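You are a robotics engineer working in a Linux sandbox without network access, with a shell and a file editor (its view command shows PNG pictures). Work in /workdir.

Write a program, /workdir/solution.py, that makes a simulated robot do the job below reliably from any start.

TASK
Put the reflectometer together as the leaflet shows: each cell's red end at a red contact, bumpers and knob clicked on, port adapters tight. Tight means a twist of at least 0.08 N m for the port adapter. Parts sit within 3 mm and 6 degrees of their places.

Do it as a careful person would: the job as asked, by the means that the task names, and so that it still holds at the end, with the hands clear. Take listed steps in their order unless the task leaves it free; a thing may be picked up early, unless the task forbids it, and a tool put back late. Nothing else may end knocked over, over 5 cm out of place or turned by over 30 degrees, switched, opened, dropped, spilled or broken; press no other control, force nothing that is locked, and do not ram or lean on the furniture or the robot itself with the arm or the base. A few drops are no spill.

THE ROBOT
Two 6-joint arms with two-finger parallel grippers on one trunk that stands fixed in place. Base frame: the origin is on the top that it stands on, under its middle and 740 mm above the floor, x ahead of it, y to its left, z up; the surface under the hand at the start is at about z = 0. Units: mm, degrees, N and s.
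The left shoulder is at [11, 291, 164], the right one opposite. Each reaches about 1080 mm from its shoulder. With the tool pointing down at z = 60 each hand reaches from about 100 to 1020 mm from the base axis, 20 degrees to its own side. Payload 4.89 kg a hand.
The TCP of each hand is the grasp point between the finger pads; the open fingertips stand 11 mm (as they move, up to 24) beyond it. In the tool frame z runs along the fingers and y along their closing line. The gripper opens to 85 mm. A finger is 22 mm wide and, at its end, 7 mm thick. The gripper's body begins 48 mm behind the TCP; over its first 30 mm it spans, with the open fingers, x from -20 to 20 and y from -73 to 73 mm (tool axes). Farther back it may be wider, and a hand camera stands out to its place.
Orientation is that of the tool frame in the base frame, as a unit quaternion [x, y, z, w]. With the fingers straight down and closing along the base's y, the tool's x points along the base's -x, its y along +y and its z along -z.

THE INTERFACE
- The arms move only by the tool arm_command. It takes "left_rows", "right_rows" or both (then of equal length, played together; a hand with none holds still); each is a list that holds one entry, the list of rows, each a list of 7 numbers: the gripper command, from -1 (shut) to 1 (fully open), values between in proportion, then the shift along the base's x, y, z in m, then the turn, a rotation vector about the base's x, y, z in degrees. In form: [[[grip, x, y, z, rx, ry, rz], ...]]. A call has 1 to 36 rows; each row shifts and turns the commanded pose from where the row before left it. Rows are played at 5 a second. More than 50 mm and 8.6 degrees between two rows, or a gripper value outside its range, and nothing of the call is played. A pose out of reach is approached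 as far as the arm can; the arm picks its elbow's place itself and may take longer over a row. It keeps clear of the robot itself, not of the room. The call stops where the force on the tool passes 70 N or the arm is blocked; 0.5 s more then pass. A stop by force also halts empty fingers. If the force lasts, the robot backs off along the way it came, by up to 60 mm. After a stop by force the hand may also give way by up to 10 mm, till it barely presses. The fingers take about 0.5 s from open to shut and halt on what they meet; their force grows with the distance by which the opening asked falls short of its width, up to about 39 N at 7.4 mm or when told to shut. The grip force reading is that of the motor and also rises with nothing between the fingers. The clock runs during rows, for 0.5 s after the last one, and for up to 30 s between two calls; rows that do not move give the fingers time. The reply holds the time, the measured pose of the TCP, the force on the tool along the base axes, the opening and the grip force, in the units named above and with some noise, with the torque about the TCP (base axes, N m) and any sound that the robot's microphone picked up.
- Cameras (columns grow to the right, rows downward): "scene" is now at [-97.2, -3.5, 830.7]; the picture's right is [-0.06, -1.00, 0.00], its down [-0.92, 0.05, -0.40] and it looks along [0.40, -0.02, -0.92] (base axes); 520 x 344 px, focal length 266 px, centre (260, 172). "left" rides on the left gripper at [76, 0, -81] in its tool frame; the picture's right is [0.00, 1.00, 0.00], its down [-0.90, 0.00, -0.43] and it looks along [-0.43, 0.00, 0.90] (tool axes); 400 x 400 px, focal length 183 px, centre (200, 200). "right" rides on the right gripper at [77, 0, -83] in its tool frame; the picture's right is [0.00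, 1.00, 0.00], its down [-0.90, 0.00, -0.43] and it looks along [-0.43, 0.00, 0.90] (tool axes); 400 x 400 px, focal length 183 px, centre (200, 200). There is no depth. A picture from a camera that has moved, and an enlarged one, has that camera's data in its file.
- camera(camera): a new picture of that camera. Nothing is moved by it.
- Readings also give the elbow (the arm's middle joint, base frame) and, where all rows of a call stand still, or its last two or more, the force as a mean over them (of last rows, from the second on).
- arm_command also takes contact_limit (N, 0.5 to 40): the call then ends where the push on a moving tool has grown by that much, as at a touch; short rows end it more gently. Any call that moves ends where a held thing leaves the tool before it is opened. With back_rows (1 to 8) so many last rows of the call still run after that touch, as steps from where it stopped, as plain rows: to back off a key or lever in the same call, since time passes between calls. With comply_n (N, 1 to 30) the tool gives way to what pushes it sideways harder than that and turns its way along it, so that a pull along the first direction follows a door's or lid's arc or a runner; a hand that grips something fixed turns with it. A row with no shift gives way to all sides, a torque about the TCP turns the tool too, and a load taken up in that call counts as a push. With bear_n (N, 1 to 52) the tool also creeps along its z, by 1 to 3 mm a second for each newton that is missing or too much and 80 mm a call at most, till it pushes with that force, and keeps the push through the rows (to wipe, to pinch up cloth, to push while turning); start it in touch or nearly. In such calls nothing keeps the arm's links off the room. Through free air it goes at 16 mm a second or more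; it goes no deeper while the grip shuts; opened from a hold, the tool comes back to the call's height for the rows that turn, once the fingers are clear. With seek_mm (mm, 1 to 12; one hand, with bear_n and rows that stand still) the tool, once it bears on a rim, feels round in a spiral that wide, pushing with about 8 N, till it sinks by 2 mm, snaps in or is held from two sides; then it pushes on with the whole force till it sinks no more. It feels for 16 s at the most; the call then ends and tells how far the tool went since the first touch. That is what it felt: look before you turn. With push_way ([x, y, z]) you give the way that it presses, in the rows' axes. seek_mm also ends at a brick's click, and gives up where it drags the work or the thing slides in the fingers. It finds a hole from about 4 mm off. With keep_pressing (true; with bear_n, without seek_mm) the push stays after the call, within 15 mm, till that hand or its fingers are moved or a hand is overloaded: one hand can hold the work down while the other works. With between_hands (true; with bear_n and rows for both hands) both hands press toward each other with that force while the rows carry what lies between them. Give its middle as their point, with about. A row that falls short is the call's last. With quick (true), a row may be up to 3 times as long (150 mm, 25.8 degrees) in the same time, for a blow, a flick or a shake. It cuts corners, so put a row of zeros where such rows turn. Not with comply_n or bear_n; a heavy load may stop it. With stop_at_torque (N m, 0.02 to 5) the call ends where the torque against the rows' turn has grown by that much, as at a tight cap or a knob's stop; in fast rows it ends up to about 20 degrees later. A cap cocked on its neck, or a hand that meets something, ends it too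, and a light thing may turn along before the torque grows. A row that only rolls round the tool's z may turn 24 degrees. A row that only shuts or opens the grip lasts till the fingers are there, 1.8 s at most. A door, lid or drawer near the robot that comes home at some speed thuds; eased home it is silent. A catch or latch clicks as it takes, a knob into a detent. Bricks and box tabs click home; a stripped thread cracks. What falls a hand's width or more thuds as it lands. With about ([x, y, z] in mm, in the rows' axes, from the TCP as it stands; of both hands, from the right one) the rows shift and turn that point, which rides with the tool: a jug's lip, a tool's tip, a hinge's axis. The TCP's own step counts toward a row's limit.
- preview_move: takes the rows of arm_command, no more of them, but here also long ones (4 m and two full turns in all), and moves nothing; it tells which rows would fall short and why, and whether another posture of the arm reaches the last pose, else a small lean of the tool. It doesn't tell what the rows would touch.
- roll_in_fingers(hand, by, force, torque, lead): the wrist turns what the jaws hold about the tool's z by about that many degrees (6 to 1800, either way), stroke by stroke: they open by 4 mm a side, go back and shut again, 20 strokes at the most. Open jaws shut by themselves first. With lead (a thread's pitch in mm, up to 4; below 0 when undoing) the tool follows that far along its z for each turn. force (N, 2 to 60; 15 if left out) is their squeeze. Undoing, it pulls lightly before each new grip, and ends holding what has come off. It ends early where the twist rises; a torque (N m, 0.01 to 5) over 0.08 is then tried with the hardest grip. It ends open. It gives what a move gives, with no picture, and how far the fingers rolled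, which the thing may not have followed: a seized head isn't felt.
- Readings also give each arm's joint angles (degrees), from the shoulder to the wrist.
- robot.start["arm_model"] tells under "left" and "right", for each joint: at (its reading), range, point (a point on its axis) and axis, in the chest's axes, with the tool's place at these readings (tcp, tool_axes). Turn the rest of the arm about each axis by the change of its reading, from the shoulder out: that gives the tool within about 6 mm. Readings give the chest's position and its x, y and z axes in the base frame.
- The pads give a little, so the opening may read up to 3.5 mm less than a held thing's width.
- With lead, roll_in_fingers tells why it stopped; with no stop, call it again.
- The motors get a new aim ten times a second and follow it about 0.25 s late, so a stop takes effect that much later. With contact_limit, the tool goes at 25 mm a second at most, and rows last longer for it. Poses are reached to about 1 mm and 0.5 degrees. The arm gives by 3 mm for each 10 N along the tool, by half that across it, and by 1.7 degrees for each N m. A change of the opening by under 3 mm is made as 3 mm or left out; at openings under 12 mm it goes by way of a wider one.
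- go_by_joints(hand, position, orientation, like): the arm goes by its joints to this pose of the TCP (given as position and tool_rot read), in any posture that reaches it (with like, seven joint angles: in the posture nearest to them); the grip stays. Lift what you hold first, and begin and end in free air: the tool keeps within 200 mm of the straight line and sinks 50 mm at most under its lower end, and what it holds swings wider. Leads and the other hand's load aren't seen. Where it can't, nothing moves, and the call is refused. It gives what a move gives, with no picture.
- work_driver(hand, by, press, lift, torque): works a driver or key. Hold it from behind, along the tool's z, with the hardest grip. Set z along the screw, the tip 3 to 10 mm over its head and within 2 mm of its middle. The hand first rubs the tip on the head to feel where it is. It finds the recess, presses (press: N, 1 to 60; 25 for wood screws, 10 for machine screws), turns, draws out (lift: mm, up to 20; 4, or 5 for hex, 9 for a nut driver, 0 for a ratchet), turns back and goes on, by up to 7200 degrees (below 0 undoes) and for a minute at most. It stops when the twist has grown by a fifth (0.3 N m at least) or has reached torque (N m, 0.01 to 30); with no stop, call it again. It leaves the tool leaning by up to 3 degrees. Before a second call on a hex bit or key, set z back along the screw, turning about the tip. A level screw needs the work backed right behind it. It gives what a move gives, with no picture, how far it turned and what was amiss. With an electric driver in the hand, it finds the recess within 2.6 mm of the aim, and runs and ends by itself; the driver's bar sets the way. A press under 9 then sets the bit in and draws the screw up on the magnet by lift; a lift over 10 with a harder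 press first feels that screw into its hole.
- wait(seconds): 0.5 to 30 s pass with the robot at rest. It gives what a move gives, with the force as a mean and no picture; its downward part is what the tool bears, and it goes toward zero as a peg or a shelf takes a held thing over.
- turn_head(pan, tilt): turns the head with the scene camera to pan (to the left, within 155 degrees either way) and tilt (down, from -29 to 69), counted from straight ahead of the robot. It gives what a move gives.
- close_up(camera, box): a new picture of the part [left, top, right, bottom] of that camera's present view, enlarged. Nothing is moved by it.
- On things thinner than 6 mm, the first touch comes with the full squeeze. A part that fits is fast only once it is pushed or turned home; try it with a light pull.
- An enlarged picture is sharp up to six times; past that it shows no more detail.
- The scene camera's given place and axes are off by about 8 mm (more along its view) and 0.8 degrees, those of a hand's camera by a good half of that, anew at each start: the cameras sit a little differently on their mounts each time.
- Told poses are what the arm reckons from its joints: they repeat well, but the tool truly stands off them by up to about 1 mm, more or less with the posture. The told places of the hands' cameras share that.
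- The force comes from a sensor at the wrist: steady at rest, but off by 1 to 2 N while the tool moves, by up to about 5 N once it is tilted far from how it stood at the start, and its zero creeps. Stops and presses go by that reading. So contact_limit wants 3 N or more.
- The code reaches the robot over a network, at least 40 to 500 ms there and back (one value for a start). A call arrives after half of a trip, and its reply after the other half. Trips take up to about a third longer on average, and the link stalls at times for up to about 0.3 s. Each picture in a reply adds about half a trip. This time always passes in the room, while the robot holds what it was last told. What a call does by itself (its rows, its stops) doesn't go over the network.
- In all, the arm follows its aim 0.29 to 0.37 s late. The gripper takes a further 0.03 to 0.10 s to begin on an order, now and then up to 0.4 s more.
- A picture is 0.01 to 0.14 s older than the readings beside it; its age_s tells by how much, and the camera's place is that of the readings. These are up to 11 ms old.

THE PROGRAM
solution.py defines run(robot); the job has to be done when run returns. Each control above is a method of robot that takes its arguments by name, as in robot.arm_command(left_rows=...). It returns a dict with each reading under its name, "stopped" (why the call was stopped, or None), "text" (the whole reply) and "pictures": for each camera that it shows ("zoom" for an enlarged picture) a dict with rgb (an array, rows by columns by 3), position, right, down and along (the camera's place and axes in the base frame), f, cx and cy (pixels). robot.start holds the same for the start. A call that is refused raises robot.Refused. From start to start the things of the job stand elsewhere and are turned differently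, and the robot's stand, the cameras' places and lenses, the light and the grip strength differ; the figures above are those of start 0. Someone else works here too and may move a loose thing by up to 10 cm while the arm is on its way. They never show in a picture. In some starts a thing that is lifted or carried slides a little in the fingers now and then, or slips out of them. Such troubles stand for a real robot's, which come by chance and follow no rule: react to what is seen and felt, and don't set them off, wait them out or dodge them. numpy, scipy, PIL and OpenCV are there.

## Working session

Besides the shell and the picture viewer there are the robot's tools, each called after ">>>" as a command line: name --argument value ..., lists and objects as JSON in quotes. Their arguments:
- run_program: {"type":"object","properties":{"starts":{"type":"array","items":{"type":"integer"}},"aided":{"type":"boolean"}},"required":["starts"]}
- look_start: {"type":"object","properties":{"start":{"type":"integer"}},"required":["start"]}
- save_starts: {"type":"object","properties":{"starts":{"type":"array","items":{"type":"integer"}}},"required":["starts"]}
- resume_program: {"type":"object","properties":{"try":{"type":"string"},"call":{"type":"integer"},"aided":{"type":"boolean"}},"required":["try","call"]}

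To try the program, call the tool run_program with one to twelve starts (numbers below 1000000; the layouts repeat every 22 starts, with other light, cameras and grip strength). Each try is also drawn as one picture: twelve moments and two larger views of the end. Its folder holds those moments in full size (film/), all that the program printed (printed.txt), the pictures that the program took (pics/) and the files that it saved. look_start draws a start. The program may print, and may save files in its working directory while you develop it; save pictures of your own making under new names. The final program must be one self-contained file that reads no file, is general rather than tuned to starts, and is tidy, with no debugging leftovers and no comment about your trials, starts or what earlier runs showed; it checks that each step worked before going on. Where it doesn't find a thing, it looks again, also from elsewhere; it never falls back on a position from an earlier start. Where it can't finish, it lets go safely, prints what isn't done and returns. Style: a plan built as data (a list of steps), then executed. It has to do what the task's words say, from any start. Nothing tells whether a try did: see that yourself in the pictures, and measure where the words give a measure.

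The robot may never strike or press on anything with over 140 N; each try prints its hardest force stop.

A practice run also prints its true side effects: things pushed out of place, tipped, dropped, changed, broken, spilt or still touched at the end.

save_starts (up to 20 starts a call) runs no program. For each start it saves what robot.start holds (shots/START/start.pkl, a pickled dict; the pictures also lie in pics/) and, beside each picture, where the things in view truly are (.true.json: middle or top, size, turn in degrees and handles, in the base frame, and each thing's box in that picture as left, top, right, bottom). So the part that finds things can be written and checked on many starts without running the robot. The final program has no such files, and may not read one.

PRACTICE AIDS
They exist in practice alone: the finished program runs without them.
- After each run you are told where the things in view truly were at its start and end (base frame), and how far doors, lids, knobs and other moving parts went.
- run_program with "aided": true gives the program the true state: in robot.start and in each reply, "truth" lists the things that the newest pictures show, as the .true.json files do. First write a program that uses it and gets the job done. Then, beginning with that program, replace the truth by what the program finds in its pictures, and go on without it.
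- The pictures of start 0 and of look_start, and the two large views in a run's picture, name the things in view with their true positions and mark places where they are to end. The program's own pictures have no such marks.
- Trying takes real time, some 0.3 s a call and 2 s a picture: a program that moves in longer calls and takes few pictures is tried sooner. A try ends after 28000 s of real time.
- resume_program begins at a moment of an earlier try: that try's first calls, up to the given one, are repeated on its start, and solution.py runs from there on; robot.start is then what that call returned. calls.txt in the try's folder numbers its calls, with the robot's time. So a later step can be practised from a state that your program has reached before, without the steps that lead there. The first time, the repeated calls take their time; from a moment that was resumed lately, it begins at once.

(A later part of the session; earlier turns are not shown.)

```bash
cd /workdir && cat src/00* src/10* src/20*
```

```text
"""Assembles the reflectometer as its leaflet shows."""

import contextlib
import copy
import functools
import itertools
import math
from collections import namedtuple
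from dataclasses import dataclass

import cv2
import numpy as np
from numpy.linalg import norm
from scipy.spatial.transform import Rotation

# --------------------------------------------------------------------------- poses

UP = np.array([0.0, 0.0, 1.0])


def spin(vector):
    return Rotation.from_rotvec(vector, degrees=True).as_matrix()


def spin_of(matrix):
    return Rotation.from_matrix(matrix[:3, :3]).as_rotvec(degrees=True)


def frame(rotation=None, position=(0, 0, 0)):
    pose = np.eye(4)
    pose[:3, 3] = position
    if rotation is not None:
        pose[:3, :3] = rotation[:3, :3]
    return pose


def at(x=0.0, y=0.0, z=0.0, yaw=0.0):
    c, s = math.cos(math.radians(yaw)), math.sin(math.radians(yaw))
    return np.array([[c, -s, 0, x], [s, c, 0, y], [0, 0, 1, z], [0, 0, 0, 1.0]])


def inv(pose):
    return frame(pose[:3, :3].T, -pose[:3, :3].T @ pose[:3, 3])


def carry(pose, points):
    return np.asarray(points, float) @ pose[:3, :3].T + pose[:3, 3]


def unit(vectors):
    return vectors / (norm(vectors, axis=-1, keepdims=True) + 1e-12)


def wrap(angle, period=360.0):
    return (angle + period / 2) % period - period / 2


def yaw_of(pose):
    return math.degrees(math.atan2(-pose[0, 1], pose[1, 1]))


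def tilt_of(pose):
    return math.degrees(math.acos(np.clip(pose[2, 2], -1, 1)))


def shifted(pose, shift):
    return frame(pose, pose[:3, 3] + shift)


def apart(a, b):
    """A distance between two poses, in which ten degrees count as about 25 mm."""
    return norm((a - b) * [100, 100, 100, 1])


def nudged(pose, step):
    """The pose shifted by step[:3] and turned by step[3:], both in its own axes."""
    return pose @ frame(spin(step[3:]), step[:3])


# --------------------------------------------------------------------------- solids

PAINT = {
    "table": (122, 127, 136), "hole": (55, 57, 62), "black": (58, 58, 62), "finger": (25, 25, 25),
    "white": (232, 230, 230), "grey": (155, 158, 164), "knob": (200, 203, 212), "glass": (160, 163, 172),
    "tray": (220, 214, 202), "steel": (212, 212, 218), "chrome": (212, 212, 218), "brass": (242, 212, 120),
    "gilt": (235, 195, 90), "orange": (240, 112, 45), "red": (205, 48, 52), "yellow": (250, 205, 60),
    "green": (50, 160, 72), "blue": (45, 75, 200), "teal": (50, 122, 146), "board": (42, 118, 66),
}
OTHER_LIGHT = {**PAINT, "steel": (118, 119, 124), "glass": (42, 52, 68), "brass": PAINT["white"]}
SIDE_PAINT = {"steel": (77, 77, 81), "brass": (85, 62, 20), "knob": (135, 138, 146), "tray": (140, 136, 128)}
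MIRRORS = ("chrome", "gilt")


class Solid:
    """A convex piece of a part: its bounding planes, and points and tangents along its edges."""

    def __init__(self, planes, points, tangents, paint, drum=None):
        self.planes, self.points, self.tangents = np.array(planes, float), points, tangents
        self.paint, self.drum = paint, drum
        self.middle = (points.max(0) + points.min(0)) / 2
        self.radius = norm(points - self.middle, axis=1).max() * 1.1 + 0.5

    def moved(self, pose):
        normals = self.planes[:, :3] @ pose[:3, :3].T
        return Solid(np.c_[normals, self.planes[:, 3] + normals @ pose[:3, 3]], carry(pose, self.points),
                     self.tangents @ pose[:3, :3].T, self.paint, self.drum and (pose @ self.drum[0], *self.drum[1:]))

    def edges(self, eye):
        """Edge points and tangents, with the outline that a drum's side has from the eye."""
        if self.drum is None or self.drum[1] < 2.5:
            return self.points, self.tangents
        foot, height, r0, r1 = self.drum
        x, y, z = carry(inv(foot), eye)
        count = int(min(height / 2.1 + 1, 14))
        share = np.tile((np.arange(count) + 0.5) / count, 2)
        graze = math.acos(np.clip((r0 + (r1 - r0) * z / height) / (math.hypot(x, y) + 1e-6), -1, 1))
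        angle = math.atan2(y, x) + np.repeat([graze, -graze], count)
        out = np.c_[np.cos(angle), np.sin(angle), 0 * angle]
        side = out * (r1 - r0) + UP * height
        return (np.vstack([self.points, carry(foot, out * r0 + side * share[:, None])]),
                np.vstack([self.tangents, unit(side) @ foot[:3, :3].T]))

    def cloud(self):
        """Points on the edges, round a drum's side and all over the first face, which is the top."""
        normal, across = self.planes[0, :3], unit(np.cross(self.planes[0, :3], self.planes[2, :3]))
        axes = np.array([across, np.cross(normal, across)])
        spans = [np.linspace(a.min() + 0.01, a.max() - 0.01, int(min(np.ptp(a) / 3.5, 50)) + 2)
                 for a in axes @ self.points.T]
        grid = np.stack(np.meshgrid(*spans), -1).reshape(-1, 2) @ axes + normal * self.planes[0, 3]
        rings = int(self.drum[1] / 5) if self.drum else 0
        edges = np.linspace(*np.split(self.points, 2), rings + 2) if rings else [self.points]
        return np.vstack([*edges, grid[np.all(grid @ self.planes[:, :3].T < self.planes[:, 3] + 0.01, 1)]])


def prism(corners, z0, z1, paint):
    """An upright prism over a convex, anticlockwise polygon."""
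    planes, points, tangents = [[0, 0, 1, z1], [0, 0, -1, -z0]], [], []
    for a, b in zip(corners, corners[1:] + corners[:1]):
        out = unit(np.array([b[1] - a[1], a[0] - b[0]], float))
        planes.append([*out, 0, out @ a])
        lines = [((*a, z1), (*b, z1)), ((*a, z0), (*b, z0)), ((*a, z0), (*a, z1))]
        for start, end in np.array(lines[:3 if z1 - z0 > 0.5 else 1], float):
            count = int(min(norm(end - start) / 2.9 + 1, 14))
            points.append(start + np.outer((np.arange(count) + 0.7) / (count + 0.4), end - start))
            tangents.append(np.tile(unit(end - start), (count, 1)))
    return Solid(planes, np.vstack(points), np.vstack(tangents), paint)


def box(x, y, long, wide, z0, z1, paint):
    corners = [(x + i * long / 2, y + j * wide / 2) for i, j in ((1, 1), (-1, 1), (-1, -1), (1, -1))]
    return prism(corners, z0, z1, paint)


def drum(x, y, radius, z0, z1, paint, top=None):
    """An upright cylinder, or a cone's stump where the top has a radius of its own."""
    top = radius if top is None else top
    slope = (radius - top) / (z1 - z0)
    planes = [[0, 0, 1, z1], [0, 0, -1, -z0]]
    for angle in np.linspace(0, 2 * np.pi, 24, endpoint=False):
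        c, s = math.cos(angle), math.sin(angle)
        planes.append(np.array([c, s, slope, c * x + s * y + radius + slope * z0]) / math.hypot(1, slope))
    angle = np.linspace(0, 2 * np.pi, int(8.1 + 2.3 * radius), endpoint=False)
    out = np.c_[np.cos(angle), np.sin(angle), 0 * angle]
    rims = [[x, y, z1] + out * top, [x, y, z0] + out * radius][:2 if z1 - z0 > 0.5 else 1]
    tangents = np.tile(np.cross(UP, out), (len(rims), 1))
    return Solid(planes, np.vstack(rims), tangents, paint, (at(x, y, z0), z1 - z0, radius, top))


def blunt(radius, z0, shoulder, z1, top, paint, x=0, y=0):
    """An upright cylinder with a chamfer from its shoulder to its top."""
    return [drum(x, y, radius, z0, shoulder, paint), drum(x, y, radius, shoulder, z1, paint, top)]


def patch(x, y, long, wide, z, paint):
    return box(x, y, long, wide, z, z + 0.05, paint)


def disc(x, y, radius, z, paint):
    return drum(x, y, radius, z, z + 0.05, paint)


def fence(x, y, long, wide, thick, z0, z1, paint):
    """Four walls round a rectangle of the given inner size."""
    return ([box(x + s * (long + thick) / 2, y, thick, wide + 2 * thick, z0, z1, paint) for s in (1, -1)]
            + [box(x, y + s * (wide + thick) / 2, long, thick, z0, z1, paint) for s in (1, -1)])


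def octagon(x, y, cut):
    half = [(x, y - cut), (x - cut, y), (cut - x, y), (-x, y - cut)]
    return half + [(-a, -b) for a, b in half]


def corners_of(x, y):
    return [(x, y), (-x, -y), (-x, y), (x, -y)]


def palettes(solids):
    """The colours that a thing may show: bare metal and glass may glare or not."""
    return (PAINT, OTHER_LIGHT) if solids[0].paint in ("steel", "brass") else (PAINT,)


# For each ray: how far it goes, and the shaded colour, the body and the normal of what it meets,
# and whether that is a metal side that mirrors its surroundings.
Hits = namedtuple("Hits", "depth colour owner normal mirror")


def cast(bodies, eye, rays, palette=PAINT):
    """What unit rays from the eye meet of (solids, pose) bodies."""
    depth, owner, mirror = np.full(len(rays), 1e6), np.full(len(rays), -1), np.zeros(len(rays), bool)
    colour, normal = np.tile(np.array(PAINT["table"], float), (len(rays), 1)), np.tile(UP, (len(rays), 1))
    for index, (solids, pose) in enumerate(bodies):
        origin, ways = carry(inv(pose), eye), rays @ pose[:3, :3]
        to = np.array([solid.middle for solid in solids]) - origin
        passing = (to ** 2).sum(1) - (ways @ to.T) ** 2 < np.array([solid.radius for solid in solids]) ** 2
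        for which in np.flatnonzero(passing.any(0)):
            solid, near = solids[which], np.flatnonzero(passing[:, which])
            rate = ways[near] @ solid.planes[:, :3].T + 1e-12
            reach = (solid.planes[:, 3] - solid.planes[:, :3] @ origin) / rate
            entering = np.where(rate < 0, reach, -np.inf)
            face, enter = entering.argmax(1), entering.max(1)
            hit = (enter < np.where(rate > 0, reach, np.inf).min(1)) & (enter > 0) & (enter < depth[near])
            near = near[hit]
            depth[near], owner[near], normal[near] = enter[hit], index, solid.planes[face[hit], :3] @ pose[:3, :3].T
            upward = np.clip(normal[near, 2], 0, 1)
            mirror[near] = (upward < 0.9) & (solid.paint in MIRRORS)
            top = np.array((PAINT if index else palette)[solid.paint])
            side = np.array(SIDE_PAINT.get(solid.paint, 0.36 * top))
            colour[near] = side + np.outer(upward ** 2, top - side)
    return Hits(depth, colour, owner, normal, mirror)


def gap(boxes, pose, points, radii=0.0):
    """The least distance from posed boxes (low and high corners) to points or balls."""
    if not len(points):
        return np.inf
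    local = carry(inv(pose), points)[:, None]
    outside = np.maximum(boxes[:, 0] - local, local - boxes[:, 1])
    distance = norm(np.maximum(outside, 0), axis=2) + np.minimum(outside.max(2), 0)
    return float((distance.min(1) - radii).min())

# --------------------------------------------------------------------------- the parts

# Where the fingertips go in a part's frame, the yaw of the hand there, the width held and a penalty.
Grip = namedtuple("Grip", "x y z yaw width cost", defaults=[0.0])


class Kind:
    """A kind of thing: its model with the origin under its middle, its colour and its grips.

    It looks the same after each turn by period degrees; 0 means that it is round.
    A part that lies on another face is a kind of its own, which a quarter turn takes toward upright.
    """

    def __init__(self, name, solids, tint, period, grips=(), count=1):
        self.name, self.solids, self.tint, self.period = name, solids, tint, period
        self.grips, self.count = grips, count
        self.cloud = np.vstack([solid.cloud() for solid in solids])
        self.bounds = np.array([[self.cloud.min(0), self.cloud.max(0)]])
        self.size = np.ptp(self.cloud, axis=0)
        self.radius = norm(self.cloud[:, :2], axis=1).max()
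        self.large = self.radius > 80
        self.turns = np.array([name != "cell", 1, period > 0], float)
        self.part, self.lies, self.righted, self.twin = self, [self], None, None

    def freedom(self, shift, turn):
        return (*shift, *(self.turns * turn))

    def tilted(self, turn):
        """The pose that turns the thing about its middle."""
        return frame(spin(turn), UP * self.size[2] / 2) @ at(z=-self.size[2] / 2)

    def tipped(self, axis, width, droop=0):
        """Adds the way the part lies after a quarter turn and a droop about x or y, along which it has that width."""
        turn = at(z=(self.size[1 - axis] - self.size[2]) / 2) @ self.tilted(90 * np.eye(3)[axis])
        lying = frame(spin(droop * np.eye(3)[axis])) @ turn
        lying = shifted(lying, carry(turn, self.cloud).min(0) - carry(lying, self.cloud).min(0))
        grips = [Grip(0, 0, 6, 90 * axis - 90, width), Grip(0, 0, 6, 90 * axis, self.size[2])]
        kind = Kind(self.name, [solid.moved(lying) for solid in self.solids], self.tint,
                    self.part.period if self.righted else 360, grips if self.part.period else grips[:1])
        kind.part, kind.righted, kind.turns = self.part, (self, turn), np.round(abs(turn[:3, :3]) @ self.turns)
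        self.part.lies.append(kind)
        return kind


POSTS = corners_of(98, 56)
BAYS = [(-66, 1), (-34, -1), (-2, 1)]
KEYS = {"green": (36, -6), "yellow": (64, -6), "blue": (36, -33), "red": (64, -33)}
PORTS = [(-56, 40), (-16, 40)]
SHAFT = (50, 27)


def back_shell():
    outer, inner = octagon(98, 56, 18), octagon(95, 53, 16.8)
    solids = [prism(inner, 0, 3, "black")]
    solids += [prism([outer[i - 1], outer[i], inner[i], inner[i - 1]], 0, 27, "black") for i in range(8)]
    for x, y in POSTS:
        solids += [drum(x, y, 12, 0, 27, "orange"), *blunt(3, 27, 43, 44, 2.1, "chrome", x, y)]
    for x, y in corners_of(72, 44):
        solids += [drum(x, y, 4, 3, 24, "black"), drum(x, y, 1.7, 24, 31, "gilt", 1.1)]
    for x, red in BAYS:
        solids += [box(x, 35.2 * red, 14, 4, 3, 20, "red"), box(x, -35.2 * red, 14, 4, 3, 20, "chrome"),
                   patch(x, 22.6 * red, 7, 1.9, 3, "white"), patch(x, 22.6 * red, 1.9, 7, 3, "white"),
                   patch(x, -19.4 * red, 6.6, 3.3, 3, "white")]
        solids += [box(x + a, b, 3, 3, 3, 13, "black") for a, b in corners_of(11.1, 24)]
    return solids + fence(34, 0, 27, 61, 2.4, 3, 8, "grey") + fence(72, 0, 23, 39, 2.4, 3, 8, "grey")


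def keypad_board():
    solids = [box(0, 0, 160, 100, 0, 2, "board"), *fence(-32, -4, 88.8, 56.8, 2.4, 2, 5, "white"),
              box(*SHAFT, 16, 16, 2, 11, "chrome"), drum(*SHAFT, 2.3, 11, 26.4, "gilt"),
              box(7, 41, 30, 14, 2, 12, "chrome")]
    solids += [disc(x, y, 2.6, 2, "hole") for x, y in corners_of(72, 44)]
    solids += [disc(*KEYS[colour], 10, 2, colour) for colour in ("green", "yellow", "red")]
    for x, y in KEYS.values():
        solids += blunt(2.5, 2, 7, 8, 1.8, "white", x, y)
    chips = [(-44, 39, 14, 12), (-24, 39, 10, 10), (-50, -42, 14, 8), (-28, -42, 10, 8), (-8, -42, 14, 8)]
    return solids + [box(*chip, 2, 3.2, "black") for chip in chips]


def front_shell():
    solids = [prism(octagon(97.9, 55.9, 18.8), 0, 13, "teal"), patch(-32, -4, 81.7, 49.8, 13, "hole"),
              disc(*SHAFT, 4.4, 13, "hole"), box(-36, 40, 64, 20, 13, 23, "teal")]
    for x, y in POSTS:
        solids += [drum(x, y, 10.8, 0, 6, "teal"), disc(x, y, 4.35, 6, "hole")]
    solids += [disc(x, y, 8.1, 13, "hole") for x, y in KEYS.values()]
    return solids + [drum(x, y, 3.1, 23, 28.5, "chrome") for x, y in PORTS]


def cell():
    upright = [drum(0, 0, 9.2, -32.1, 19.1, "green"), drum(0, 0, 9.2, 19.1, 31.2, "red"),
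               drum(0, 0, 7, -32.5, -32.1, "chrome"), drum(0, 0, 3, 31.2, 32.5, "chrome")]
    return [solid.moved(frame(spin([0, 90, 0]), (0, 0, 9.2))) for solid in upright]


def key_cap(colour):
    solids = [drum(0, 0, 9.1, 0, 2.7, colour, 8.9), *blunt(7.05, 2.7, 16.4, 19, 5.3, colour),
              disc(0, 0, 3.1, -0.05, "hole")]
    return Kind(colour + " key cap", solids, colour, 0, [Grip(0, 0, 6, 0, 14)])


def cell_tray():
    pegs = [box(x + a, b, 3, 3, 6, 16, "tray") for x in (-38, 0, 38) for a, b in corners_of(11.3, 24)]
    return [box(0, 0, 126, 80, 0, 6, "tray"), *pegs]


BACK = Kind("back shell", back_shell(), "orange", 360)
CELL = Kind("cell", cell(), "green", 360,
            [*(Grip(x, 0, 4.5, 0, 18.4, abs(x) / 4) for x in (0, 7, -7)), Grip(0, 0, 3, 90, 65, 4)], 3)
LASER = Kind("laser module", [box(0, 0, 60.2, 26.2, 0, 16.8, "steel"), patch(0, 0, 52, 9, 16.8, "white")],
             "pale", 180, [Grip(0, 0, 7, 0, 26), Grip(0, 0, 7, 90, 60, 1)])
DETECTOR = Kind("detector module", [box(0, 0, 38.2, 22.2, 0, 16.8, "brass"), patch(0, 0, 30, 9, 16.8, "white")],
                "yellow pale", 180, [Grip(0, 0, 7, 0, 22), Grip(0, 0, 7, 90, 38)])
BOARD = Kind("keypad board", keypad_board(), "green", 360, [Grip(7, 41, 4, 90, 30)])
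DISPLAY = Kind("display module", [box(0, 0, 88, 56, 0, 11, "steel"), patch(0, 0, 84, 52, 11, "glass")],
               "pale", 180, [Grip(0, 0, 4.5, 0, 56)])
CAPS = {colour: key_cap(colour) for colour in KEYS}
FRONT = Kind("front shell", front_shell(), "teal", 360, [Grip(-13, 40, 14.8, 0, 20)])
BUMPER = Kind("corner bumper", [*blunt(12.05, 0, 12.5, 15.7, 9.5, "orange"), disc(0, 0, 3.8, -0.05, "hole")],
              "orange", 0, [Grip(0, 0, 3, 0, 24)], 4)
ADAPTER = Kind("port adapter", [drum(0, 0, 9.9, 0, 12, "steel", 9.55), *blunt(5, 12, 18.2, 19, 4.4, "chrome"),
                                disc(0, 0, 1.7, 19, "finger"), disc(0, 0, 4.1, -0.05, "finger")],
               "pale", 0, [Grip(0, 0, 3, 0, 19.5)], 2)
KNOB = Kind("jog knob", [*blunt(11.8, 0, 12.5, 14.3, 10.4, "knob"), disc(0, 0, 3.2, -0.05, "hole")],
            "pale", 0, [Grip(0, 0, 3, 0, 23.6)])
TRAY = Kind("cell tray", cell_tray(), "bright warm", 180)
STAND = Kind("board rest", [box(0, 0, 124, 72, 0, 4, "tray"), *(box(x, 0, 8, 72, 4, 15, "tray") for x in (55.5, -55.5))],
             "bright warm", 180)
LEAFLET_SLOPE, LEAFLET_FACE = frame(spin([0, -60, 0])), np.array([[(0, -211, 0), (303, 211, 3)]])
LEAFLET_PICTURES = [(48, 105), (48, -105), *itertools.product((128, 215), (-152, -50, 50, 152))]
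LEAFLET = Kind("leaflet", [box(151.5, 0, 303, 422, 0, 3, "tray").moved(LEAFLET_SLOPE)], "warm", 360)
LEAFLET.cloud = LEAFLET.cloud * [0.85, 1.07, 1.04] - [3, 0, 0]  # Its light easel gets a wider berth.
LOOSE = [FRONT, BOARD, CELL, TRAY, STAND, DISPLAY, LASER, DETECTOR, *CAPS.values(), BUMPER, ADAPTER, KNOB]

for _part in (LASER, DETECTOR, BUMPER, KNOB):
    _part.twin = _part.tipped(0, _part.grips[-1].width).tipped(0, _part.grips[-1].width)
for _part in (LASER, DETECTOR):
    _part.tipped(1, _part.grips[0].width)
for _part in CAPS.values():
    _part.tipped(1, 16.5, 8).tipped(1, 18.4, -8)
ADAPTER.tipped(1, 19.5).tipped(1, 19.5)
ADAPTER.tipped(1, 19.5, 35)

# --------------------------------------------------------------------------- the plan

# A part, the part that takes it, its seat on that, the depth of the fit (mm), how it is made fast
# and how far (mm) it stands proud of its seat until then.
Step = namedtuple("Step", "kind base seat depth finish rest", defaults=[None, 0.0])

PLAN = [
    *(Step(CELL, BACK, at(x, 0, 3, 90 * red), 17) for x, red in BAYS),
    Step(LASER, BACK, at(34, 0, 3, 90), 5),
    Step(DETECTOR, BACK, at(72, 0, 3, 90), 5),
    Step(BOARD, BACK, at(0, 0, 24), 7),
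    *(Step(CAPS[colour], BOARD, at(*KEYS[colour], 2), 6) for colour in ("red", "blue", "yellow", "green")),
    Step(DISPLAY, BOARD, at(-32, -4, 2), 3),
    Step(FRONT, BACK, at(0, 0, 27), 17),
    *(Step(BUMPER, BACK, at(x, y, 33), 11, "click", 1.2) for x, y in POSTS),
    *(Step(ADAPTER, FRONT, at(x, y, 23), 5.5, "screw", 3.3) for x, y in PORTS),
    Step(KNOB, BOARD, at(*SHAFT, 17), 9.5, "click", 1.2),
]
```

```bash
cd /workdir && cat src/30*
```

```text
# --------------------------------------------------------------------------- fitting models to pictures

def likeliest(options):
    """Sorts (something, merit, ...) options, the best first."""
    return sorted(options, key=lambda option: -option[1])


def features(rgb):
    """Brightness and two colour opponents, scaled so that shading counts for less than hue."""
    r, g, b = np.moveaxis(np.asarray(rgb, np.float32), -1, 0)
    level = np.maximum(np.maximum(r, g), b) + 25
    return np.stack([0.5 * np.log(level), (r - g) / level, ((r + g) / 2 - b) / level], -1)


def sharp_lines(traits):
    """How clearly a sharp edge of any contrast passes each pixel, as a vector at twice the angle of its normal."""
    def squared_slope(image):
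        return np.sum((cv2.Sobel(image, -1, 1, 0) + 1j * cv2.Sobel(image, -1, 0, 1)) ** 2, 2) / 64

    slope = squared_slope(traits)
    sharpness = abs(slope) ** 0.5 - 1.2 * abs(squared_slope(cv2.GaussianBlur(traits, (0, 0), 2.5))) ** 0.5
    grain = max(0.003, 1.5 * np.percentile(sharpness, 75))
    return np.float32(unit(np.dstack([slope.real, slope.imag])) * np.clip(sharpness / grain / 2 - 0.5, 0, 1)[..., None])


class View:
    """A picture with its camera's pose, corrected by the error of the camera's mount."""

    def __init__(self, picture, mount, gain=1.0):
        left, _, right = np.linalg.svd(np.column_stack([picture[k] for k in ("right", "down", "along")]))
        self.told = frame(left @ right, picture["position"])
        self.focal, self.centre = picture["f"], np.array([picture["cx"], picture["cy"]]) - 0.5
        self.robot, self.lines = [], None
        rgb = np.asarray(picture["rgb"], np.float32)
        glare = np.clip((rgb.min(2, keepdims=True) - 215) / 30, 0, 1)
        gain = np.float32(gain)
        self.set_colours(rgb * (gain + glare * (gain.max() - gain)))
        self.set_mount(mount)

    @property
    def well_lit(self):
        return self.lines is None

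    def set_colours(self, rgb):
        self.rgb, self.size = rgb, np.array(rgb.shape[1::-1])
        self.traits = features(cv2.GaussianBlur(rgb, (0, 0), 0.8))

    def set_mount(self, mount):
        self.pose = self.told @ mount
        self.eye = self.pose[:3, 3]

    def shrunk(self, factor):
        if factor < 1.2:
            return self
        small = copy.copy(self)
        small.set_colours(cv2.resize(self.rgb, None, fx=1 / factor, fy=1 / factor, interpolation=cv2.INTER_AREA))
        small.focal, small.centre = self.focal / factor, (self.centre + 0.5) / factor - 0.5
        if not self.well_lit:
            lines = cv2.GaussianBlur(self.lines, (0, 0), 0.5 * factor) * max(1.0, 0.8 * factor)
            small.lines = cv2.resize(lines, None, fx=1 / factor, fy=1 / factor, interpolation=cv2.INTER_AREA)
        return small

    def badly_lit(self, point, scale=3.5):
        """The view, at most so many pixels to the mm, for a thing whose edges may show with any contrast."""
        dim = copy.copy(self.shrunk(float(self.scale(point)) / scale))
        dim.lines = sharp_lines(dim.traits)
        return dim

    def muted(self, bodies):
        """A badly lit view in which the edges that known bodies account for count for less."""
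        grid = np.stack(np.meshgrid(*map(np.arange, self.size)), -1)
        hits = cast([*bodies, *self.robot], self.eye, self.rays(grid.reshape(-1, 2)))
        drawn = np.c_[features(hits.colour), hits.normal, np.minimum(hits.depth, 400) / 50].reshape(*grid.shape[:2], -1)
        known = cv2.GaussianBlur(sharp_lines(np.float32(drawn)), (0, 0), 1.5)
        muted = copy.copy(self)
        muted.lines = self.lines * (1 - np.clip(2 * np.sum(known * unit(self.lines), 2, keepdims=True), 0, 0.7))
        return muted

    def unbounded(self):
        """The same camera with no edge to its picture and no robot in it, to count what could show."""
        wide = copy.copy(self)
        wide.centre, wide.size, wide.robot = self.centre + 1e4, self.size + 2e4, []
        return wide

    def project(self, points):
        local = (np.asarray(points, float) - self.eye) @ self.pose[:3, :3]
        return local[..., :2] / np.maximum(local[..., 2:], 1.0) * self.focal + self.centre

    def scale(self, points):
        """Pixels for each mm at these points."""
        return self.focal / np.maximum((np.asarray(points, float) - self.eye) @ self.pose[:3, 2], 1.0)

    def rays(self, pixels):
        flat = (np.asarray(pixels, float) - self.centre) / self.focal
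        return unit(np.concatenate([flat, np.ones_like(flat[..., :1])], -1)) @ self.pose[:3, :3].T

    def on_plane(self, pixels, z):
        rays = self.rays(pixels)
        return self.eye + rays * ((z - self.eye[2]) / np.minimum(rays[..., 2:], -1e-3))

    def inside(self, pixels, margin=0):
        return np.all((pixels >= margin) & (pixels <= self.size - 1 - margin), -1)


def sample(image, pixels):
    return cv2.remap(image, np.asarray(pixels, np.float32), None, cv2.INTER_LINEAR,
                     borderMode=cv2.BORDER_REPLICATE)


class Outline:
    """The edges of a posed model that a view should show, each with the contrast to be expected."""

    def __init__(self, view, solids, pose, others, palette=PAINT, most=1500):
        eye = carry(inv(pose), view.eye)
        points, tangents = (np.vstack(each) for each in zip(*(solid.edges(eye) for solid in solids)))
        world = carry(pose, points)
        pixels, scale = view.project(world), view.scale(world)
        along = view.project(world + tangents @ pose[:3, :3].T) - pixels
        normals = unit(along[:, ::-1] * [1, -1])
        index = np.flatnonzero(view.inside(pixels, 4) & (norm(along, axis=1) > 0.25 * scale))
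        aside = normals[index] * np.maximum(0.4 * scale[index], 0.8)[:, None]
        rays = view.rays(np.vstack([pixels[index] + aside, pixels[index] - aside]))
        hits = cast([(solids, pose), *others, *view.robot], view.eye, rays, palette)
        depth, colour, owner, facing, mirror = (np.array(np.split(each, 2)) for each in hits)
        behind, slack = depth - norm(world[index] - view.eye, axis=1), 1.5 + 2.0 / scale[index]
        own, sides = (owner == 0) & (abs(behind) < 2 * slack), features(colour)
        contrast, bend = sides[0] - sides[1], norm(facing[0] - facing[1], axis=1)
        crease = own.all(0) & (norm(contrast[:, 1:], axis=1) < 0.2)
        rim, rounded = crease & (sides[..., 0].max(0) > 2.65), crease & (bend > 0.1) & (bend < 0.72)
        strength = norm(contrast, axis=1) + 0.1 * ~(crease | view.well_lit)
        keep = own.any(0) & (own | (behind > -slack)).all(0) & (strength > 0.07) & ~rounded
        keep &= rim | ~(mirror.any(0) & view.well_lit)
        keep &= np.cumsum(keep) % (keep.sum() // most + 1) == 0
        self.view, self.index = view, index[keep]
        self.points, self.normals, self.scale = points[self.index], normals[self.index], scale[self.index]
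        self.strength = np.minimum(strength, np.where(~crease & view.well_lit, 0.45, 0.15))[keep]
        self.way = unit(contrast[keep]).astype(np.float32)

    def response(self, pixels, normals):
        """How much of the expected contrast shows at pixels (edges by trials by 2)."""
        if not self.view.well_lit:
            (a, b), (x, y) = np.moveaxis(sample(self.view.lines, pixels), -1, 0), np.moveaxis(normals, -1, 0)
            return a * (x * x - y * y) + 2 * b * x * y - abs(b * (x * x - y * y) / 2 - a * x * y)
        change = sample(self.view.traits, pixels + 1.5 * normals) - sample(self.view.traits, pixels - 1.5 * normals)
        wanted = np.einsum("etc,ec->et", change, self.way)
        stray = np.sqrt(np.maximum(np.einsum("etc,etc->et", change, change) - wanted ** 2, 0))
        return (wanted - 0.4 * stray) / self.strength[:, None]

    def match(self, pose, reach):
        """The pixel at which each edge is found within reach (mm), and whether it is."""
        pixels = self.view.project(carry(pose, self.points))
        span = np.maximum(reach * self.scale, 1.5)
        steps = np.arange(-math.ceil(2 * span.max()) - 3, math.ceil(2 * span.max()) + 4) / 2
        normals = self.normals[:, None]
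        line = pixels[:, None] + steps[:, None] * normals
        response = self.response(line, normals)
        peak = (response >= np.roll(response, 1, 1)) & (response >= np.roll(response, -1, 1))
        away = abs(steps) / span[:, None]
        merit = np.where(peak & (away <= 1), np.minimum(response, 0.8) * (1 - 0.4 * away), 0)
        best, rows = merit.argmax(1), np.arange(len(pixels))
        found = (merit[rows, best] > 0) & (response[rows, best] > np.maximum(0.2, 0.025 / self.strength))
        slope = norm(sample(self.view.rgb, line + normals) - sample(self.view.rgb, line - normals), axis=-1)
        slope = slope * (abs(steps - steps[best][:, None]) <= 1.5)
        weight = np.maximum(slope - 0.6 * slope.max(1, keepdims=True), 0) + 1e-9
        return pixels + self.normals * (weight @ steps / weight.sum(1))[:, None], found

    def share_found(self, pose, reach):
        return self.strength @ self.match(pose, reach)[1] / self.strength.sum() if len(self.points) else 0.0


def likeliest_outline(view, solids, pose, others, reach):
    outlines = [Outline(view, solids, pose, others, palette) for palette in palettes(solids)]
    return max(outlines, key=lambda each: each.share_found(pose, reach)) if outlines[1:] else outlines[0]


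def steps_within(limit, stride):
    return np.arange(-int(limit / stride), int(limit / stride) + 1) * stride


def scan(view, solids, poses, shifts, others):
    """Of similar poses, each tried with all the shifts, the one where most edges show, and their share."""
    best = poses[len(poses) // 2], 0.0
    choice = palettes(solids) if view.well_lit else palettes(solids)[-1:]
    outlines = [Outline(view, solids, best[0], others, palette, 240) for palette in choice]
    for outline, pose in itertools.product([each for each in outlines if len(each.points) >= 8], poses):
        pixels = view.project(carry(pose, outline.points)[:, None] + shifts)
        response = np.clip(outline.response(pixels, outline.normals[:, None]), -0.15, 0.7)
        share = outline.strength @ response / outline.strength.sum() / 0.7
        if share.max() > best[1]:
            best = shifted(pose, shifts[share.argmax()]), share.max()
    return best


def sweep(view, solids, pose, others, reach, swing=0.0, rise=0.0):
    """The pose within reach (mm), swing (degrees of yaw) and rise (mm) where most edges show, and their share."""
    scale = float(view.scale(pose[:3, 3]))
    step = max(1.6 / scale, reach / 12)
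    small, size = view.shrunk(step * scale / 1.6), max(norm(solid.points, axis=1).max() for solid in solids)
    toward = (view.eye - pose[:3, 3]) / max(view.eye[2] - pose[2, 3], 50)
    shifts = np.array([(x, y, 0) for x, y in itertools.product(steps_within(reach, step), repeat=2)
                       if math.hypot(x, y) <= reach + step / 2])
    lifts = steps_within(rise, 1.3 * step / size * max(view.eye[2] - pose[2, 3], 50))
    sectors = np.array_split(steps_within(swing, math.degrees(1.3 * step / size)), int(swing / 26) + 1)
    return likeliest(scan(small, solids, [frame(at(yaw=yaw) @ pose, pose[:3, 3] + lift * toward)
                                          for yaw in yaws for lift in lifts], shifts, others)
                     for yaws in sectors if len(yaws))[0]


def edge_equations(outline, pose, targets):
    """Distances (mm) from model edges to found ones, and their slopes by part pose and by mount."""
    view = outline.view
    world = carry(pose, outline.points)
    local = carry(inv(view.pose), world)
    misses = np.sum((targets - view.project(world)) * outline.normals, 1) / outline.scale
    slope = np.c_[outline.normals, -np.sum(outline.normals * local[:, :2], 1) / local[:, 2]]
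    own = slope @ view.pose[:3, :3].T @ pose[:3, :3]
    return misses, np.c_[own, np.radians(np.cross(outline.points, own)),
                         -slope, -np.radians(np.cross(local, slope))]


Fit = namedtuple("Fit", "pose support edges mount")
FLAT = (20, 20, 0, 0, 0, 20)


def fit(views, solids, pose, others=(), freedom=FLAT, reach=2.0, mount_freedom=(0,) * 6):
    """Fits a model to its edges in the views.

    The freedoms say how far (mm, degrees) the part's pose and the camera's mount may be off.
    The support is the share of the expected edges that show where the fitted model has them.
    """
    spread = np.array([*freedom, *mount_freedom], float)
    mount, moved = inv(views[0].told) @ views[0].pose, np.zeros(12)
    support, edges = 0.0, 0
    for searches in ((reach, 0.6 * reach), (0.4 * reach, 0.6)):
        outlines = [likeliest_outline(view, solids, pose, others, searches[0]) for view in views]
        outlines = [o for o in outlines if len(o.points)]
        edges = sum(len(o.points) for o in outlines)
        if edges < 8:
            return Fit(pose, 0.0, edges, mount)
        strength = np.concatenate([o.strength for o in outlines])
        grain = np.concatenate([np.maximum(0.7 / o.scale, 0.25) for o in outlines])
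        for search in searches:
            targets, found = zip(*(o.match(pose, search) for o in outlines))
            found = np.concatenate(found)
            for _ in range(4):
                parts = [edge_equations(o, pose, t) for o, t in zip(outlines, targets)]
                misses, slopes = (np.concatenate(each) for each in zip(*parts))
                limit = np.maximum(grain, 0.4 * search)
                weight = found * strength / (1 + (misses / limit) ** 2) ** 2 / grain ** 2
                slopes = slopes * spread
                step = np.linalg.solve(slopes.T @ (slopes * weight[:, None]) + np.eye(12),
                                       slopes.T @ (weight * misses) - moved)
                moved += step
                step *= spread
                pose = nudged(pose, step[:6])
                if any(mount_freedom):
                    mount = mount @ frame(spin(step[9:]), step[6:9])
                    for view in views:
                        view.set_mount(mount)
        support = float(strength @ (found & (abs(misses) < 1.6 * grain)) / strength.sum())
    return Fit(pose, support, edges, mount)


def surface(view, solids, pose, others, palette=PAINT):
    """Pixels all over what shows of a posed model, but for mirrors, and the colours that the model gives them."""
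    pixels = view.project(carry(pose, np.vstack([solid.points for solid in solids])))
    grid = np.stack(np.meshgrid(*np.linspace(pixels.min(0), pixels.max(0), 22).T), -1).reshape(-1, 2)
    grid = grid[view.inside(grid)]
    hits = cast([(solids, pose), *others, *view.robot], view.eye, view.rays(grid), palette)
    own = (hits.owner == 0) & ~hits.mirror
    return grid[own], hits.colour[own]


def has_hue(view, pixels, colours):
    seen, due = sample(view.traits, pixels[None])[0, :, 1:], features(colours)[:, 1:]
    return norm(seen - due, axis=1) < 0.16 + np.minimum(0.7 * norm(due, axis=1), 0.3)


def likeness(view, solids, pose, others):
    """The share of a posed model's visible surface that has the hue which the model gives it."""
    surfaces = [surface(view, solids, pose, others, palette) for palette in palettes(solids)]
    return max([0.0] + [has_hue(view, pixels, colours).mean() for pixels, colours in surfaces if len(pixels) >= 20])


def novelty(view, solids, pose, others):
    """The share of a posed model's visible surface where no other thing would account for what is seen."""
    pixels, _ = surface(view, solids, pose, others)
    if not len(pixels):
        return 0.0
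    hits = cast([*others, *view.robot], view.eye, view.rays(pixels))
    brighter = (sample(view.traits, pixels[None])[0] - features(hits.colour))[:, 0]
    return np.mean((hits.owner < 0) | ~has_hue(view, pixels, hits.colour) | (abs(brighter) > 0.22))
```

```bash
cd /workdir && cat src/40*
```

```text
# --------------------------------------------------------------------------- finding things

WORK_AREA = np.array([[-70, -680], [730, 680]])
BEFORE_LEAFLET = np.array([[-560, -545], [150, 545]])
HUES = {"red": (-18, 9, 0.5), "orange": (9, 31, 0.5), "yellow": (31, 68, 0.28), "green": (90, 165, 0.25),
        "teal": (172, 208, 0.38), "blue": (212, 250, 0.5)}


@dataclass(eq=False)
class Thing:
    kind: Kind
    pose: np.ndarray
    seen_close: bool = False
    tries: int = 0

    @property
    def body(self):
        return self.kind.solids, self.pose

    @property
    def cloud(self):
        return carry(self.pose, self.kind.cloud)

    @property
    def askew(self):
        return self.kind.righted or tilt_of(self.pose) > 4

    def count_in(self, things):
        """How many of the things are this part at this place."""
        return sum(other.kind.part is self.kind.part and norm((other.pose - self.pose)[:2, 3]) < 15 for other in things)

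    def level(self, eye):
        """Takes a thing that was seen to lie nearly level, or nearly on the bench, to do just that."""
        middle = UP * self.kind.size[2] / 2
        if tilt_of(self.pose) < (1.5 if self.kind.large else 4):
            self.pose = at(*carry(self.pose, middle) - middle, yaw_of(self.pose))
            if self.pose[2, 3] < 2.5:
                sight = eye - self.pose[:3, 3]
                self.pose = shifted(self.pose, -sight * self.pose[2, 3] / sight[2])


def white_balance(view):
    """The gains that give the bench its nominal colour in a view that shows much of it."""
    grid = np.stack(np.meshgrid(*np.linspace([0, 0], view.size - 1, 70).T), -1).reshape(-1, 2)
    ground = view.on_plane(grid, 0)
    colours = sample(view.rgb, grid[None, (abs(ground[:, 0] - 280) < 220) & (abs(ground[:, 1]) < 450)])[0] + 1
    colours = colours[np.ptp(colours, axis=1) < 0.35 * colours.max(1)]
    low, high = np.percentile(colours[:, 1], [55, 80])
    return np.array(PAINT["table"]) / np.median(colours[(colours[:, 1] >= low) & (colours[:, 1] <= high)], axis=0)


class Chart:
    """A view redrawn as from straight above, a pixel to the mm, and the coloured patches in it."""

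    def __init__(self, view, area, z=12.0):
        self.view, self.corner, self.z, self.known = view, np.array(area[0], int), z, {}
        x, y = np.meshgrid(*(np.arange(int(a), int(b)) for a, b in zip(*area)))
        self.points = np.stack([x, y, np.full(x.shape, z)], -1)
        pixels = view.project(self.points)
        self.valid = view.inside(pixels)
        self.rgb = cv2.GaussianBlur(sample(view.rgb, pixels), (0, 0), 0.7)
        self.hue, self.saturation, self.value = cv2.split(cv2.cvtColor(self.rgb, cv2.COLOR_RGB2HSV))

    def masks(self, tint):
        if tint in HUES:
            low, high, least = HUES[tint]
            return [((self.hue - low) % 360 < high - low) & (self.saturation > least) & (self.value > 45)]
        grey = self.saturation < 0.3
        if tint == "warm":
            return [grey & (cv2.blur(self.rgb[..., 0] - self.rgb[..., 2], (5, 5)) > -0.025 * self.value)]
        if tint == "bright":
            return [grey & (self.value > level) for level in (165, 195)]
        ground = cv2.medianBlur(np.clip(self.value / 1.5, 0, 255).astype(np.uint8), 61) * 1.5 + 1
        ratio = self.value / ground
        return [grey & (ratio > 1.3), (ratio > 1.15) | (ratio < 0.7), grey & ((ratio > 1.08) | (ratio < 0.8))]

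    def patches_in(self, mask, trim):
        """The middle, yaw, length and width of each patch of a mask, without what is thinner than trim."""
        mask = cv2.morphologyEx((mask & self.valid).astype(np.uint8), cv2.MORPH_CLOSE, np.ones((3, 3)))
        mask = cv2.morphologyEx(mask, cv2.MORPH_OPEN, np.ones((trim, trim)))
        for contour in cv2.findContours(mask, cv2.RETR_LIST, cv2.CHAIN_APPROX_SIMPLE)[0]:
            middle, sides, yaw = cv2.minAreaRect(contour)
            if min(sides) >= 5 and cv2.contourArea(contour, True) <= 0:
                yield np.r_[self.corner + middle, self.z], yaw + 90 * (sides[1] > sides[0]), max(sides), min(sides)

    def patches(self, tint):
        if tint not in self.known:
            self.known[tint] = [each for mask in self.masks(tint) for trim in (1, 5)
                                for each in self.patches_in(mask, trim)]
        return self.known[tint]

    def strangeness(self, things):
        """How far each pixel differs from what the known things would show there, and whether one is near."""
        view, points = self.view, self.points[::2, ::2]
        rays = unit(points - view.eye).reshape(-1, 3)
        _, colour, owner, _, _ = cast([thing.body for thing in things] + view.robot, view.eye, rays)
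        change = features(self.rgb[::2, ::2]).reshape(-1, 3) - features(colour)
        for index in np.unique(owner):
            change[owner == index, 0] -= np.clip(np.median(change[owner == index, 0]), -0.6, 0.15)
            change[owner == index] *= index < 0 or index < len(things) and things[index].kind is not LEAFLET
        shaded = cv2.dilate(np.uint8(owner >= 0).reshape(points.shape[:2]), np.ones((15, 15)))
        change[(shaded.ravel() > 0) & (change[:, 0] < 0), 0] *= 0.4
        strange = norm(change, axis=1).reshape(shaded.shape)
        return [cv2.resize(image, self.valid.shape[::-1]) for image in (strange, shaded)]

    def strangers(self, part, things):
        """The middles of the patches that could be a part and that no known thing accounts for, the likeliest first."""
        def value(image, point):
            return sample(image, [[point[:2] - self.corner]])[0, 0]

        strange, shaded = self.strangeness(things)
        tinted = np.any([mask for tint in part.tint.split() for mask in self.masks(tint)], axis=0)
        found, strength = [], np.minimum(cv2.blur(strange, (9, 9)), 0.4)
        for middle, _, long, wide in self.patches_in(tinted & (strange > 0.13), 6):
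            mismatch = abs(math.log(long * wide / part.size[0] / part.size[1]))
            if mismatch < 2 and long < 2.4 * part.radius + 25:
                found.append((middle, value(strength, middle) - mismatch / 8))
        for middle, _, long, wide in self.patches_in(norm(sharp_lines(features(self.rgb)), axis=2) > 0.5, 1):
            if ("pale" in part.tint and value(self.saturation, middle) < 0.3 and not value(shaded, middle)
                    and part.size.min() < wide and 0.9 * part.size.max() < long < norm(part.size) + 12):
                found.append((middle, 0.5))
        return [middle for middle, _ in likeliest(found)]

    def guesses(self, kind):
        """Rough poses of what might be things of a kind, each with how far off (mm, degrees) it may be."""
        guesses = []
        for middle, yaw, long, wide in itertools.chain(*map(self.patches, kind.tint.split())):
            if (0.6 * kind.size[0] < long < 1.15 * kind.size[0] + 22 and 0.4 * kind.size[1] < wide < kind.size[1] + 26
                    and all(norm(middle[:2] - pose[:2, 3]) > 5 for pose, _, _ in guesses)):
                swing = kind.period and (90 if long < 1.35 * wide else min(600 / kind.radius, 25))
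                guesses += [(at(*middle[:2], 0, yaw + turn), 10 + kind.radius / 8, swing)
                            for turn in (0, 180)[:1 + (kind.period == 360)]]
        return guesses


def confirm(view, kind, pose, others, loose_height=False):
    """Fits a resting thing to a view from a pose close by; gives its pose and how well it is borne out."""
    tilt = 6 if kind is BOARD else 3 * (kind is CELL and loose_height)
    freedom = kind.freedom((20, 20, 10 * loose_height), (tilt, tilt, 20))
    if kind.large:
        pose = fit([view.shrunk(2)], kind.solids, pose, others, freedom, 6).pose
    result = fit([view], kind.solids, pose, others, freedom)
    seen = min(1.0, 2.5 * result.edges / max(len(Outline(view.unbounded(), kind.solids, result.pose, ()).points), 1))
    return result.pose, seen * result.support * min(1.0, likeness(view, kind.solids, result.pose, others) / 0.7)


def find_leaflet(view):
    """The leaflet on its easel, known by the pattern of dark pictures on its paper."""
    face = np.array(list(itertools.product(range(6, 330, 12), range(-198, 200, 12), [3])))
    ink = np.all(abs(face[:, None, :2] - LEAFLET_PICTURES) < (24, 42), axis=2).any(1) | (face[:, 0] > 303)
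    small, found = view.shrunk(8), []
    for x, yaw in itertools.product(range(300, 700, 8), range(-12, 13, 3)):
        places = np.array([(x, y, 0) for y in range(-400, 400, 8)])
        pixels = small.project(carry(at(yaw=yaw) @ LEAFLET_SLOPE, face) + places[:, None])
        seen = sample(small.traits[..., 0], pixels)
        match = unit(seen - seen.mean(1, keepdims=True)) @ unit(ink.mean() - ink)
        found.append((at(*places[match.argmax()], yaw), match.max()))
    pose, match = likeliest(found)[0]
    note("leaflet", pose, match)  #DEV
    edges = fit([view.badly_lit(pose[:3, 3], 0.4)], LEAFLET.solids, pose, (), (6, 6, 0, 0, 0, 2), 14)
    return edges.pose if match > 0.45 else None


def find_shell(chart, kind, last_seen=None):
    """The back shell with what has been fitted to it, from two posts diagonally apart or near where it last was."""
    posts = []
    for middle, _, long, _ in chart.patches("orange"):
        if 12 < long < 60 and all(norm(middle - other) > 8 for other in posts):
            posts.append(middle)
    view, slant, found = chart.view, math.degrees(math.atan2(*POSTS[0][::-1])), []
    for a, b in itertools.combinations((view.on_plane(view.project(post), 22) for post in posts), 2):
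        if abs(norm(b - a) / norm(POSTS[0]) - 2) < 0.15:
            for turn in (slant, -slant, 180 + slant, 180 - slant):
                pose = at(*(a + b)[:2] / 2, 0, math.degrees(math.atan2(*(b - a)[1::-1])) + turn)
                found.append(sweep(view.shrunk(2), kind.solids, pose, (), 12, 3))
    for x, y in itertools.product(steps_within(80, 80), repeat=2) if last_seen else ():
        found.append(sweep(view.shrunk(2), kind.solids, shifted(last_seen.pose, (x, y, 0)), (), 58, 6))
    found = [confirm(view, kind, sweep(view, kind.solids, pose, (), 6, 2, 25)[0], (), True)
             for pose, _ in likeliest(found)[:4]]
    note("shell", *[each[1] for each in found])  #DEV
    return likeliest([(None, 0.5), *found])[0][0]


def find_loose(chart, kind, things):
    """The things of a kind that a chart shows besides the known things, the likeliest first."""
    view, others, trials = chart.view, [thing.body for thing in things], []
    for pose, reach, swing in chart.guesses(kind):
        ray = unit(pose[:3, 3] + UP * chart.z - view.eye)
        owner = cast(others + view.robot, view.eye, ray[None])[2][0]
        under = things[owner].kind if 0 <= owner < len(things) else None
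        if owner < 0 or under in (TRAY, STAND) and kind.tint in HUES or kind.radius > 60 and under in LOOSE:
            floor = 14 if kind is BOARD else 5 * (under in (TRAY, STAND))
            trials.append(sweep(view, kind.solids, shifted(pose, ray * floor / ray[2]), others, reach, swing))
    trials = [confirm(view, kind, pose, others, kind.large)
              for pose, share in likeliest(trials)[:2 * kind.count + 4] if share > 0.15]
    found = []
    for pose, merit in likeliest(trials):
        note("  candidate", kind.name, pose[:3, 3], yaw_of(pose), merit)  #DEV
        if merit > 0.5 and all(norm((thing.pose - pose)[:2, 3]) > 0.8 * kind.size[1] for thing in found):
            found.append(Thing(kind, pose))
    return found


def find_slid(view, solids, pads, others, twist):
    """Fits a part that may have slid and pivoted between the pads; a small pivot is the likelier."""
    slides = np.array(list(itertools.product(steps_within(8, 0.6), [0], steps_within(8, 0.6)))) @ pads[:3, :3].T
    coarse, pitches = view.shrunk(2), sorted(steps_within(20, 2), key=abs)
    starts = [scan(coarse, solids, [pads @ frame(spin([0, pitch, 0]))], slides, others) for pitch in pitches]
    fits = [fit([view], solids, start, others, (2, 1, 2, 0.5, 3, twist))
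            for start, _ in starts[:1] + likeliest(starts[1:])[:3]]
    return max(fits, key=lambda each: each.support - norm(spin_of(inv(pads) @ each.pose)) / 120)


def right_way_up(view, thing):
    """A thing's kind, or the kind that it is when turned over, by the print on a box's top or the bore in a foot."""
    part, (long, _, high) = thing.kind.part, thing.kind.size
    if part.twin is None or thing.kind not in (part, part.twin):
        return thing.kind
    grid = np.stack(np.meshgrid(steps_within(0.27 * long, 0.4), steps_within(5.6, 0.4), high), -1)[:, :, 0]
    level = sample(view.traits, view.project(carry(thing.pose, grid)))[..., 0]
    darkness = np.percentile(cv2.morphologyEx(level, cv2.MORPH_BLACKHAT, np.ones((25, 25))), 93)
    note("mark", thing.kind.name, darkness)  #DEV
    return part if (darkness > 0.08) == bool(part.period) else part.twin


def rough_poses(views, kind, point):
    """Poses near a point in which a thing, flat or leaning, matches two views roughly, each with its freedom."""
    part, top, coarse = kind.part, views[0], [view.shrunk(2) for view in views]
    free, on_bench = kind.freedom((8, 8, 8), (10, 10, 10)), kind.freedom((8, 8, 0.2), (0.5, 0.5, 10))
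    limit, stride = (32, 15) if part.large else (45, 20) if part.lies[1:] else (64, 15)
    tilts = {tuple(kind.turns * (*tilt, 0)) for tilt in itertools.product(steps_within(limit, stride), repeat=2)
             if norm(tilt) <= limit}
    seeds, turn = [], min(kind.period, part.period or 360)
    for tilt, z in itertools.product(sorted(tilts), (0, 28)):
        pose = at(*point[:2], z - carry(kind.tilted(tilt), kind.cloud)[:, 2].min()) @ kind.tilted(tilt)
        seeds += [sweep(top, kind.solids, frame(at(yaw=yaw) @ pose, pose[:3, 3]), (), 18 + part.radius / 2, turn and 45)
                  for yaw in range(0, turn or 1, 90)]
    seeds = [seed for seed, _ in likeliest(seeds)]
    raised = likeliest(fit(coarse, kind.solids, frame(seed, top.on_plane(top.project(seed[:3, 3]), z)), (), free, 5)
                       for seed in seeds[:10] for z in range(0, 60, 10))
    flat = [(seed, on_bench) for seed in seeds if seed[2, 3] < 1 and tilt_of(seed) < 1]
    return [(rough.pose, free) for rough in raised[:5]] + flat[:4]


def find_fallen(views, part, point, others):
    """The ways in which a part may lie at a point, anyhow and on anything, each with how well two views bear it out."""
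    top, fine, trials = views[0], [view.badly_lit(point) for view in views], []
    fine = [view.shrunk(float(view.scale(point)) / 2) for view in fine]
    muted = [view.muted(others) for view in fine]
    for kind in part.lies:
        for start, freedom in rough_poses(muted, kind, point):
            pose = fit(fine, kind.solids, start, (), freedom).pose
            if carry(pose, kind.cloud)[:, 2].min() > -5:
                support = np.mean([fit([view], kind.solids, pose, (), kind.freedom((0.5,) * 3, (1,) * 3), 1.2).support
                                   for view in fine])
                clear = len(Outline(fine[0], kind.solids, shifted(pose, UP * 2), others).points)
                clear /= max(len(Outline(fine[0].unbounded(), kind.solids, pose, ()).points), 1)
                alike, new = (measure(top, kind.solids, pose, others) for measure in (likeness, novelty))
                merit = support * np.minimum([alike / 0.7, clear / 0.6, 0.5 + new], 1).prod()
                merit += 0.15 * new + 0.05 * (freedom[2] < 1)
                note("  fallen?", part.lies.index(kind), pose, support, clear, merit, new, "flat" * (freedom[2] < 1))  #DEV
                trials.append((Thing(kind, pose, True), merit - tilt_of(pose) / 400))
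    return likeliest(trials)
```

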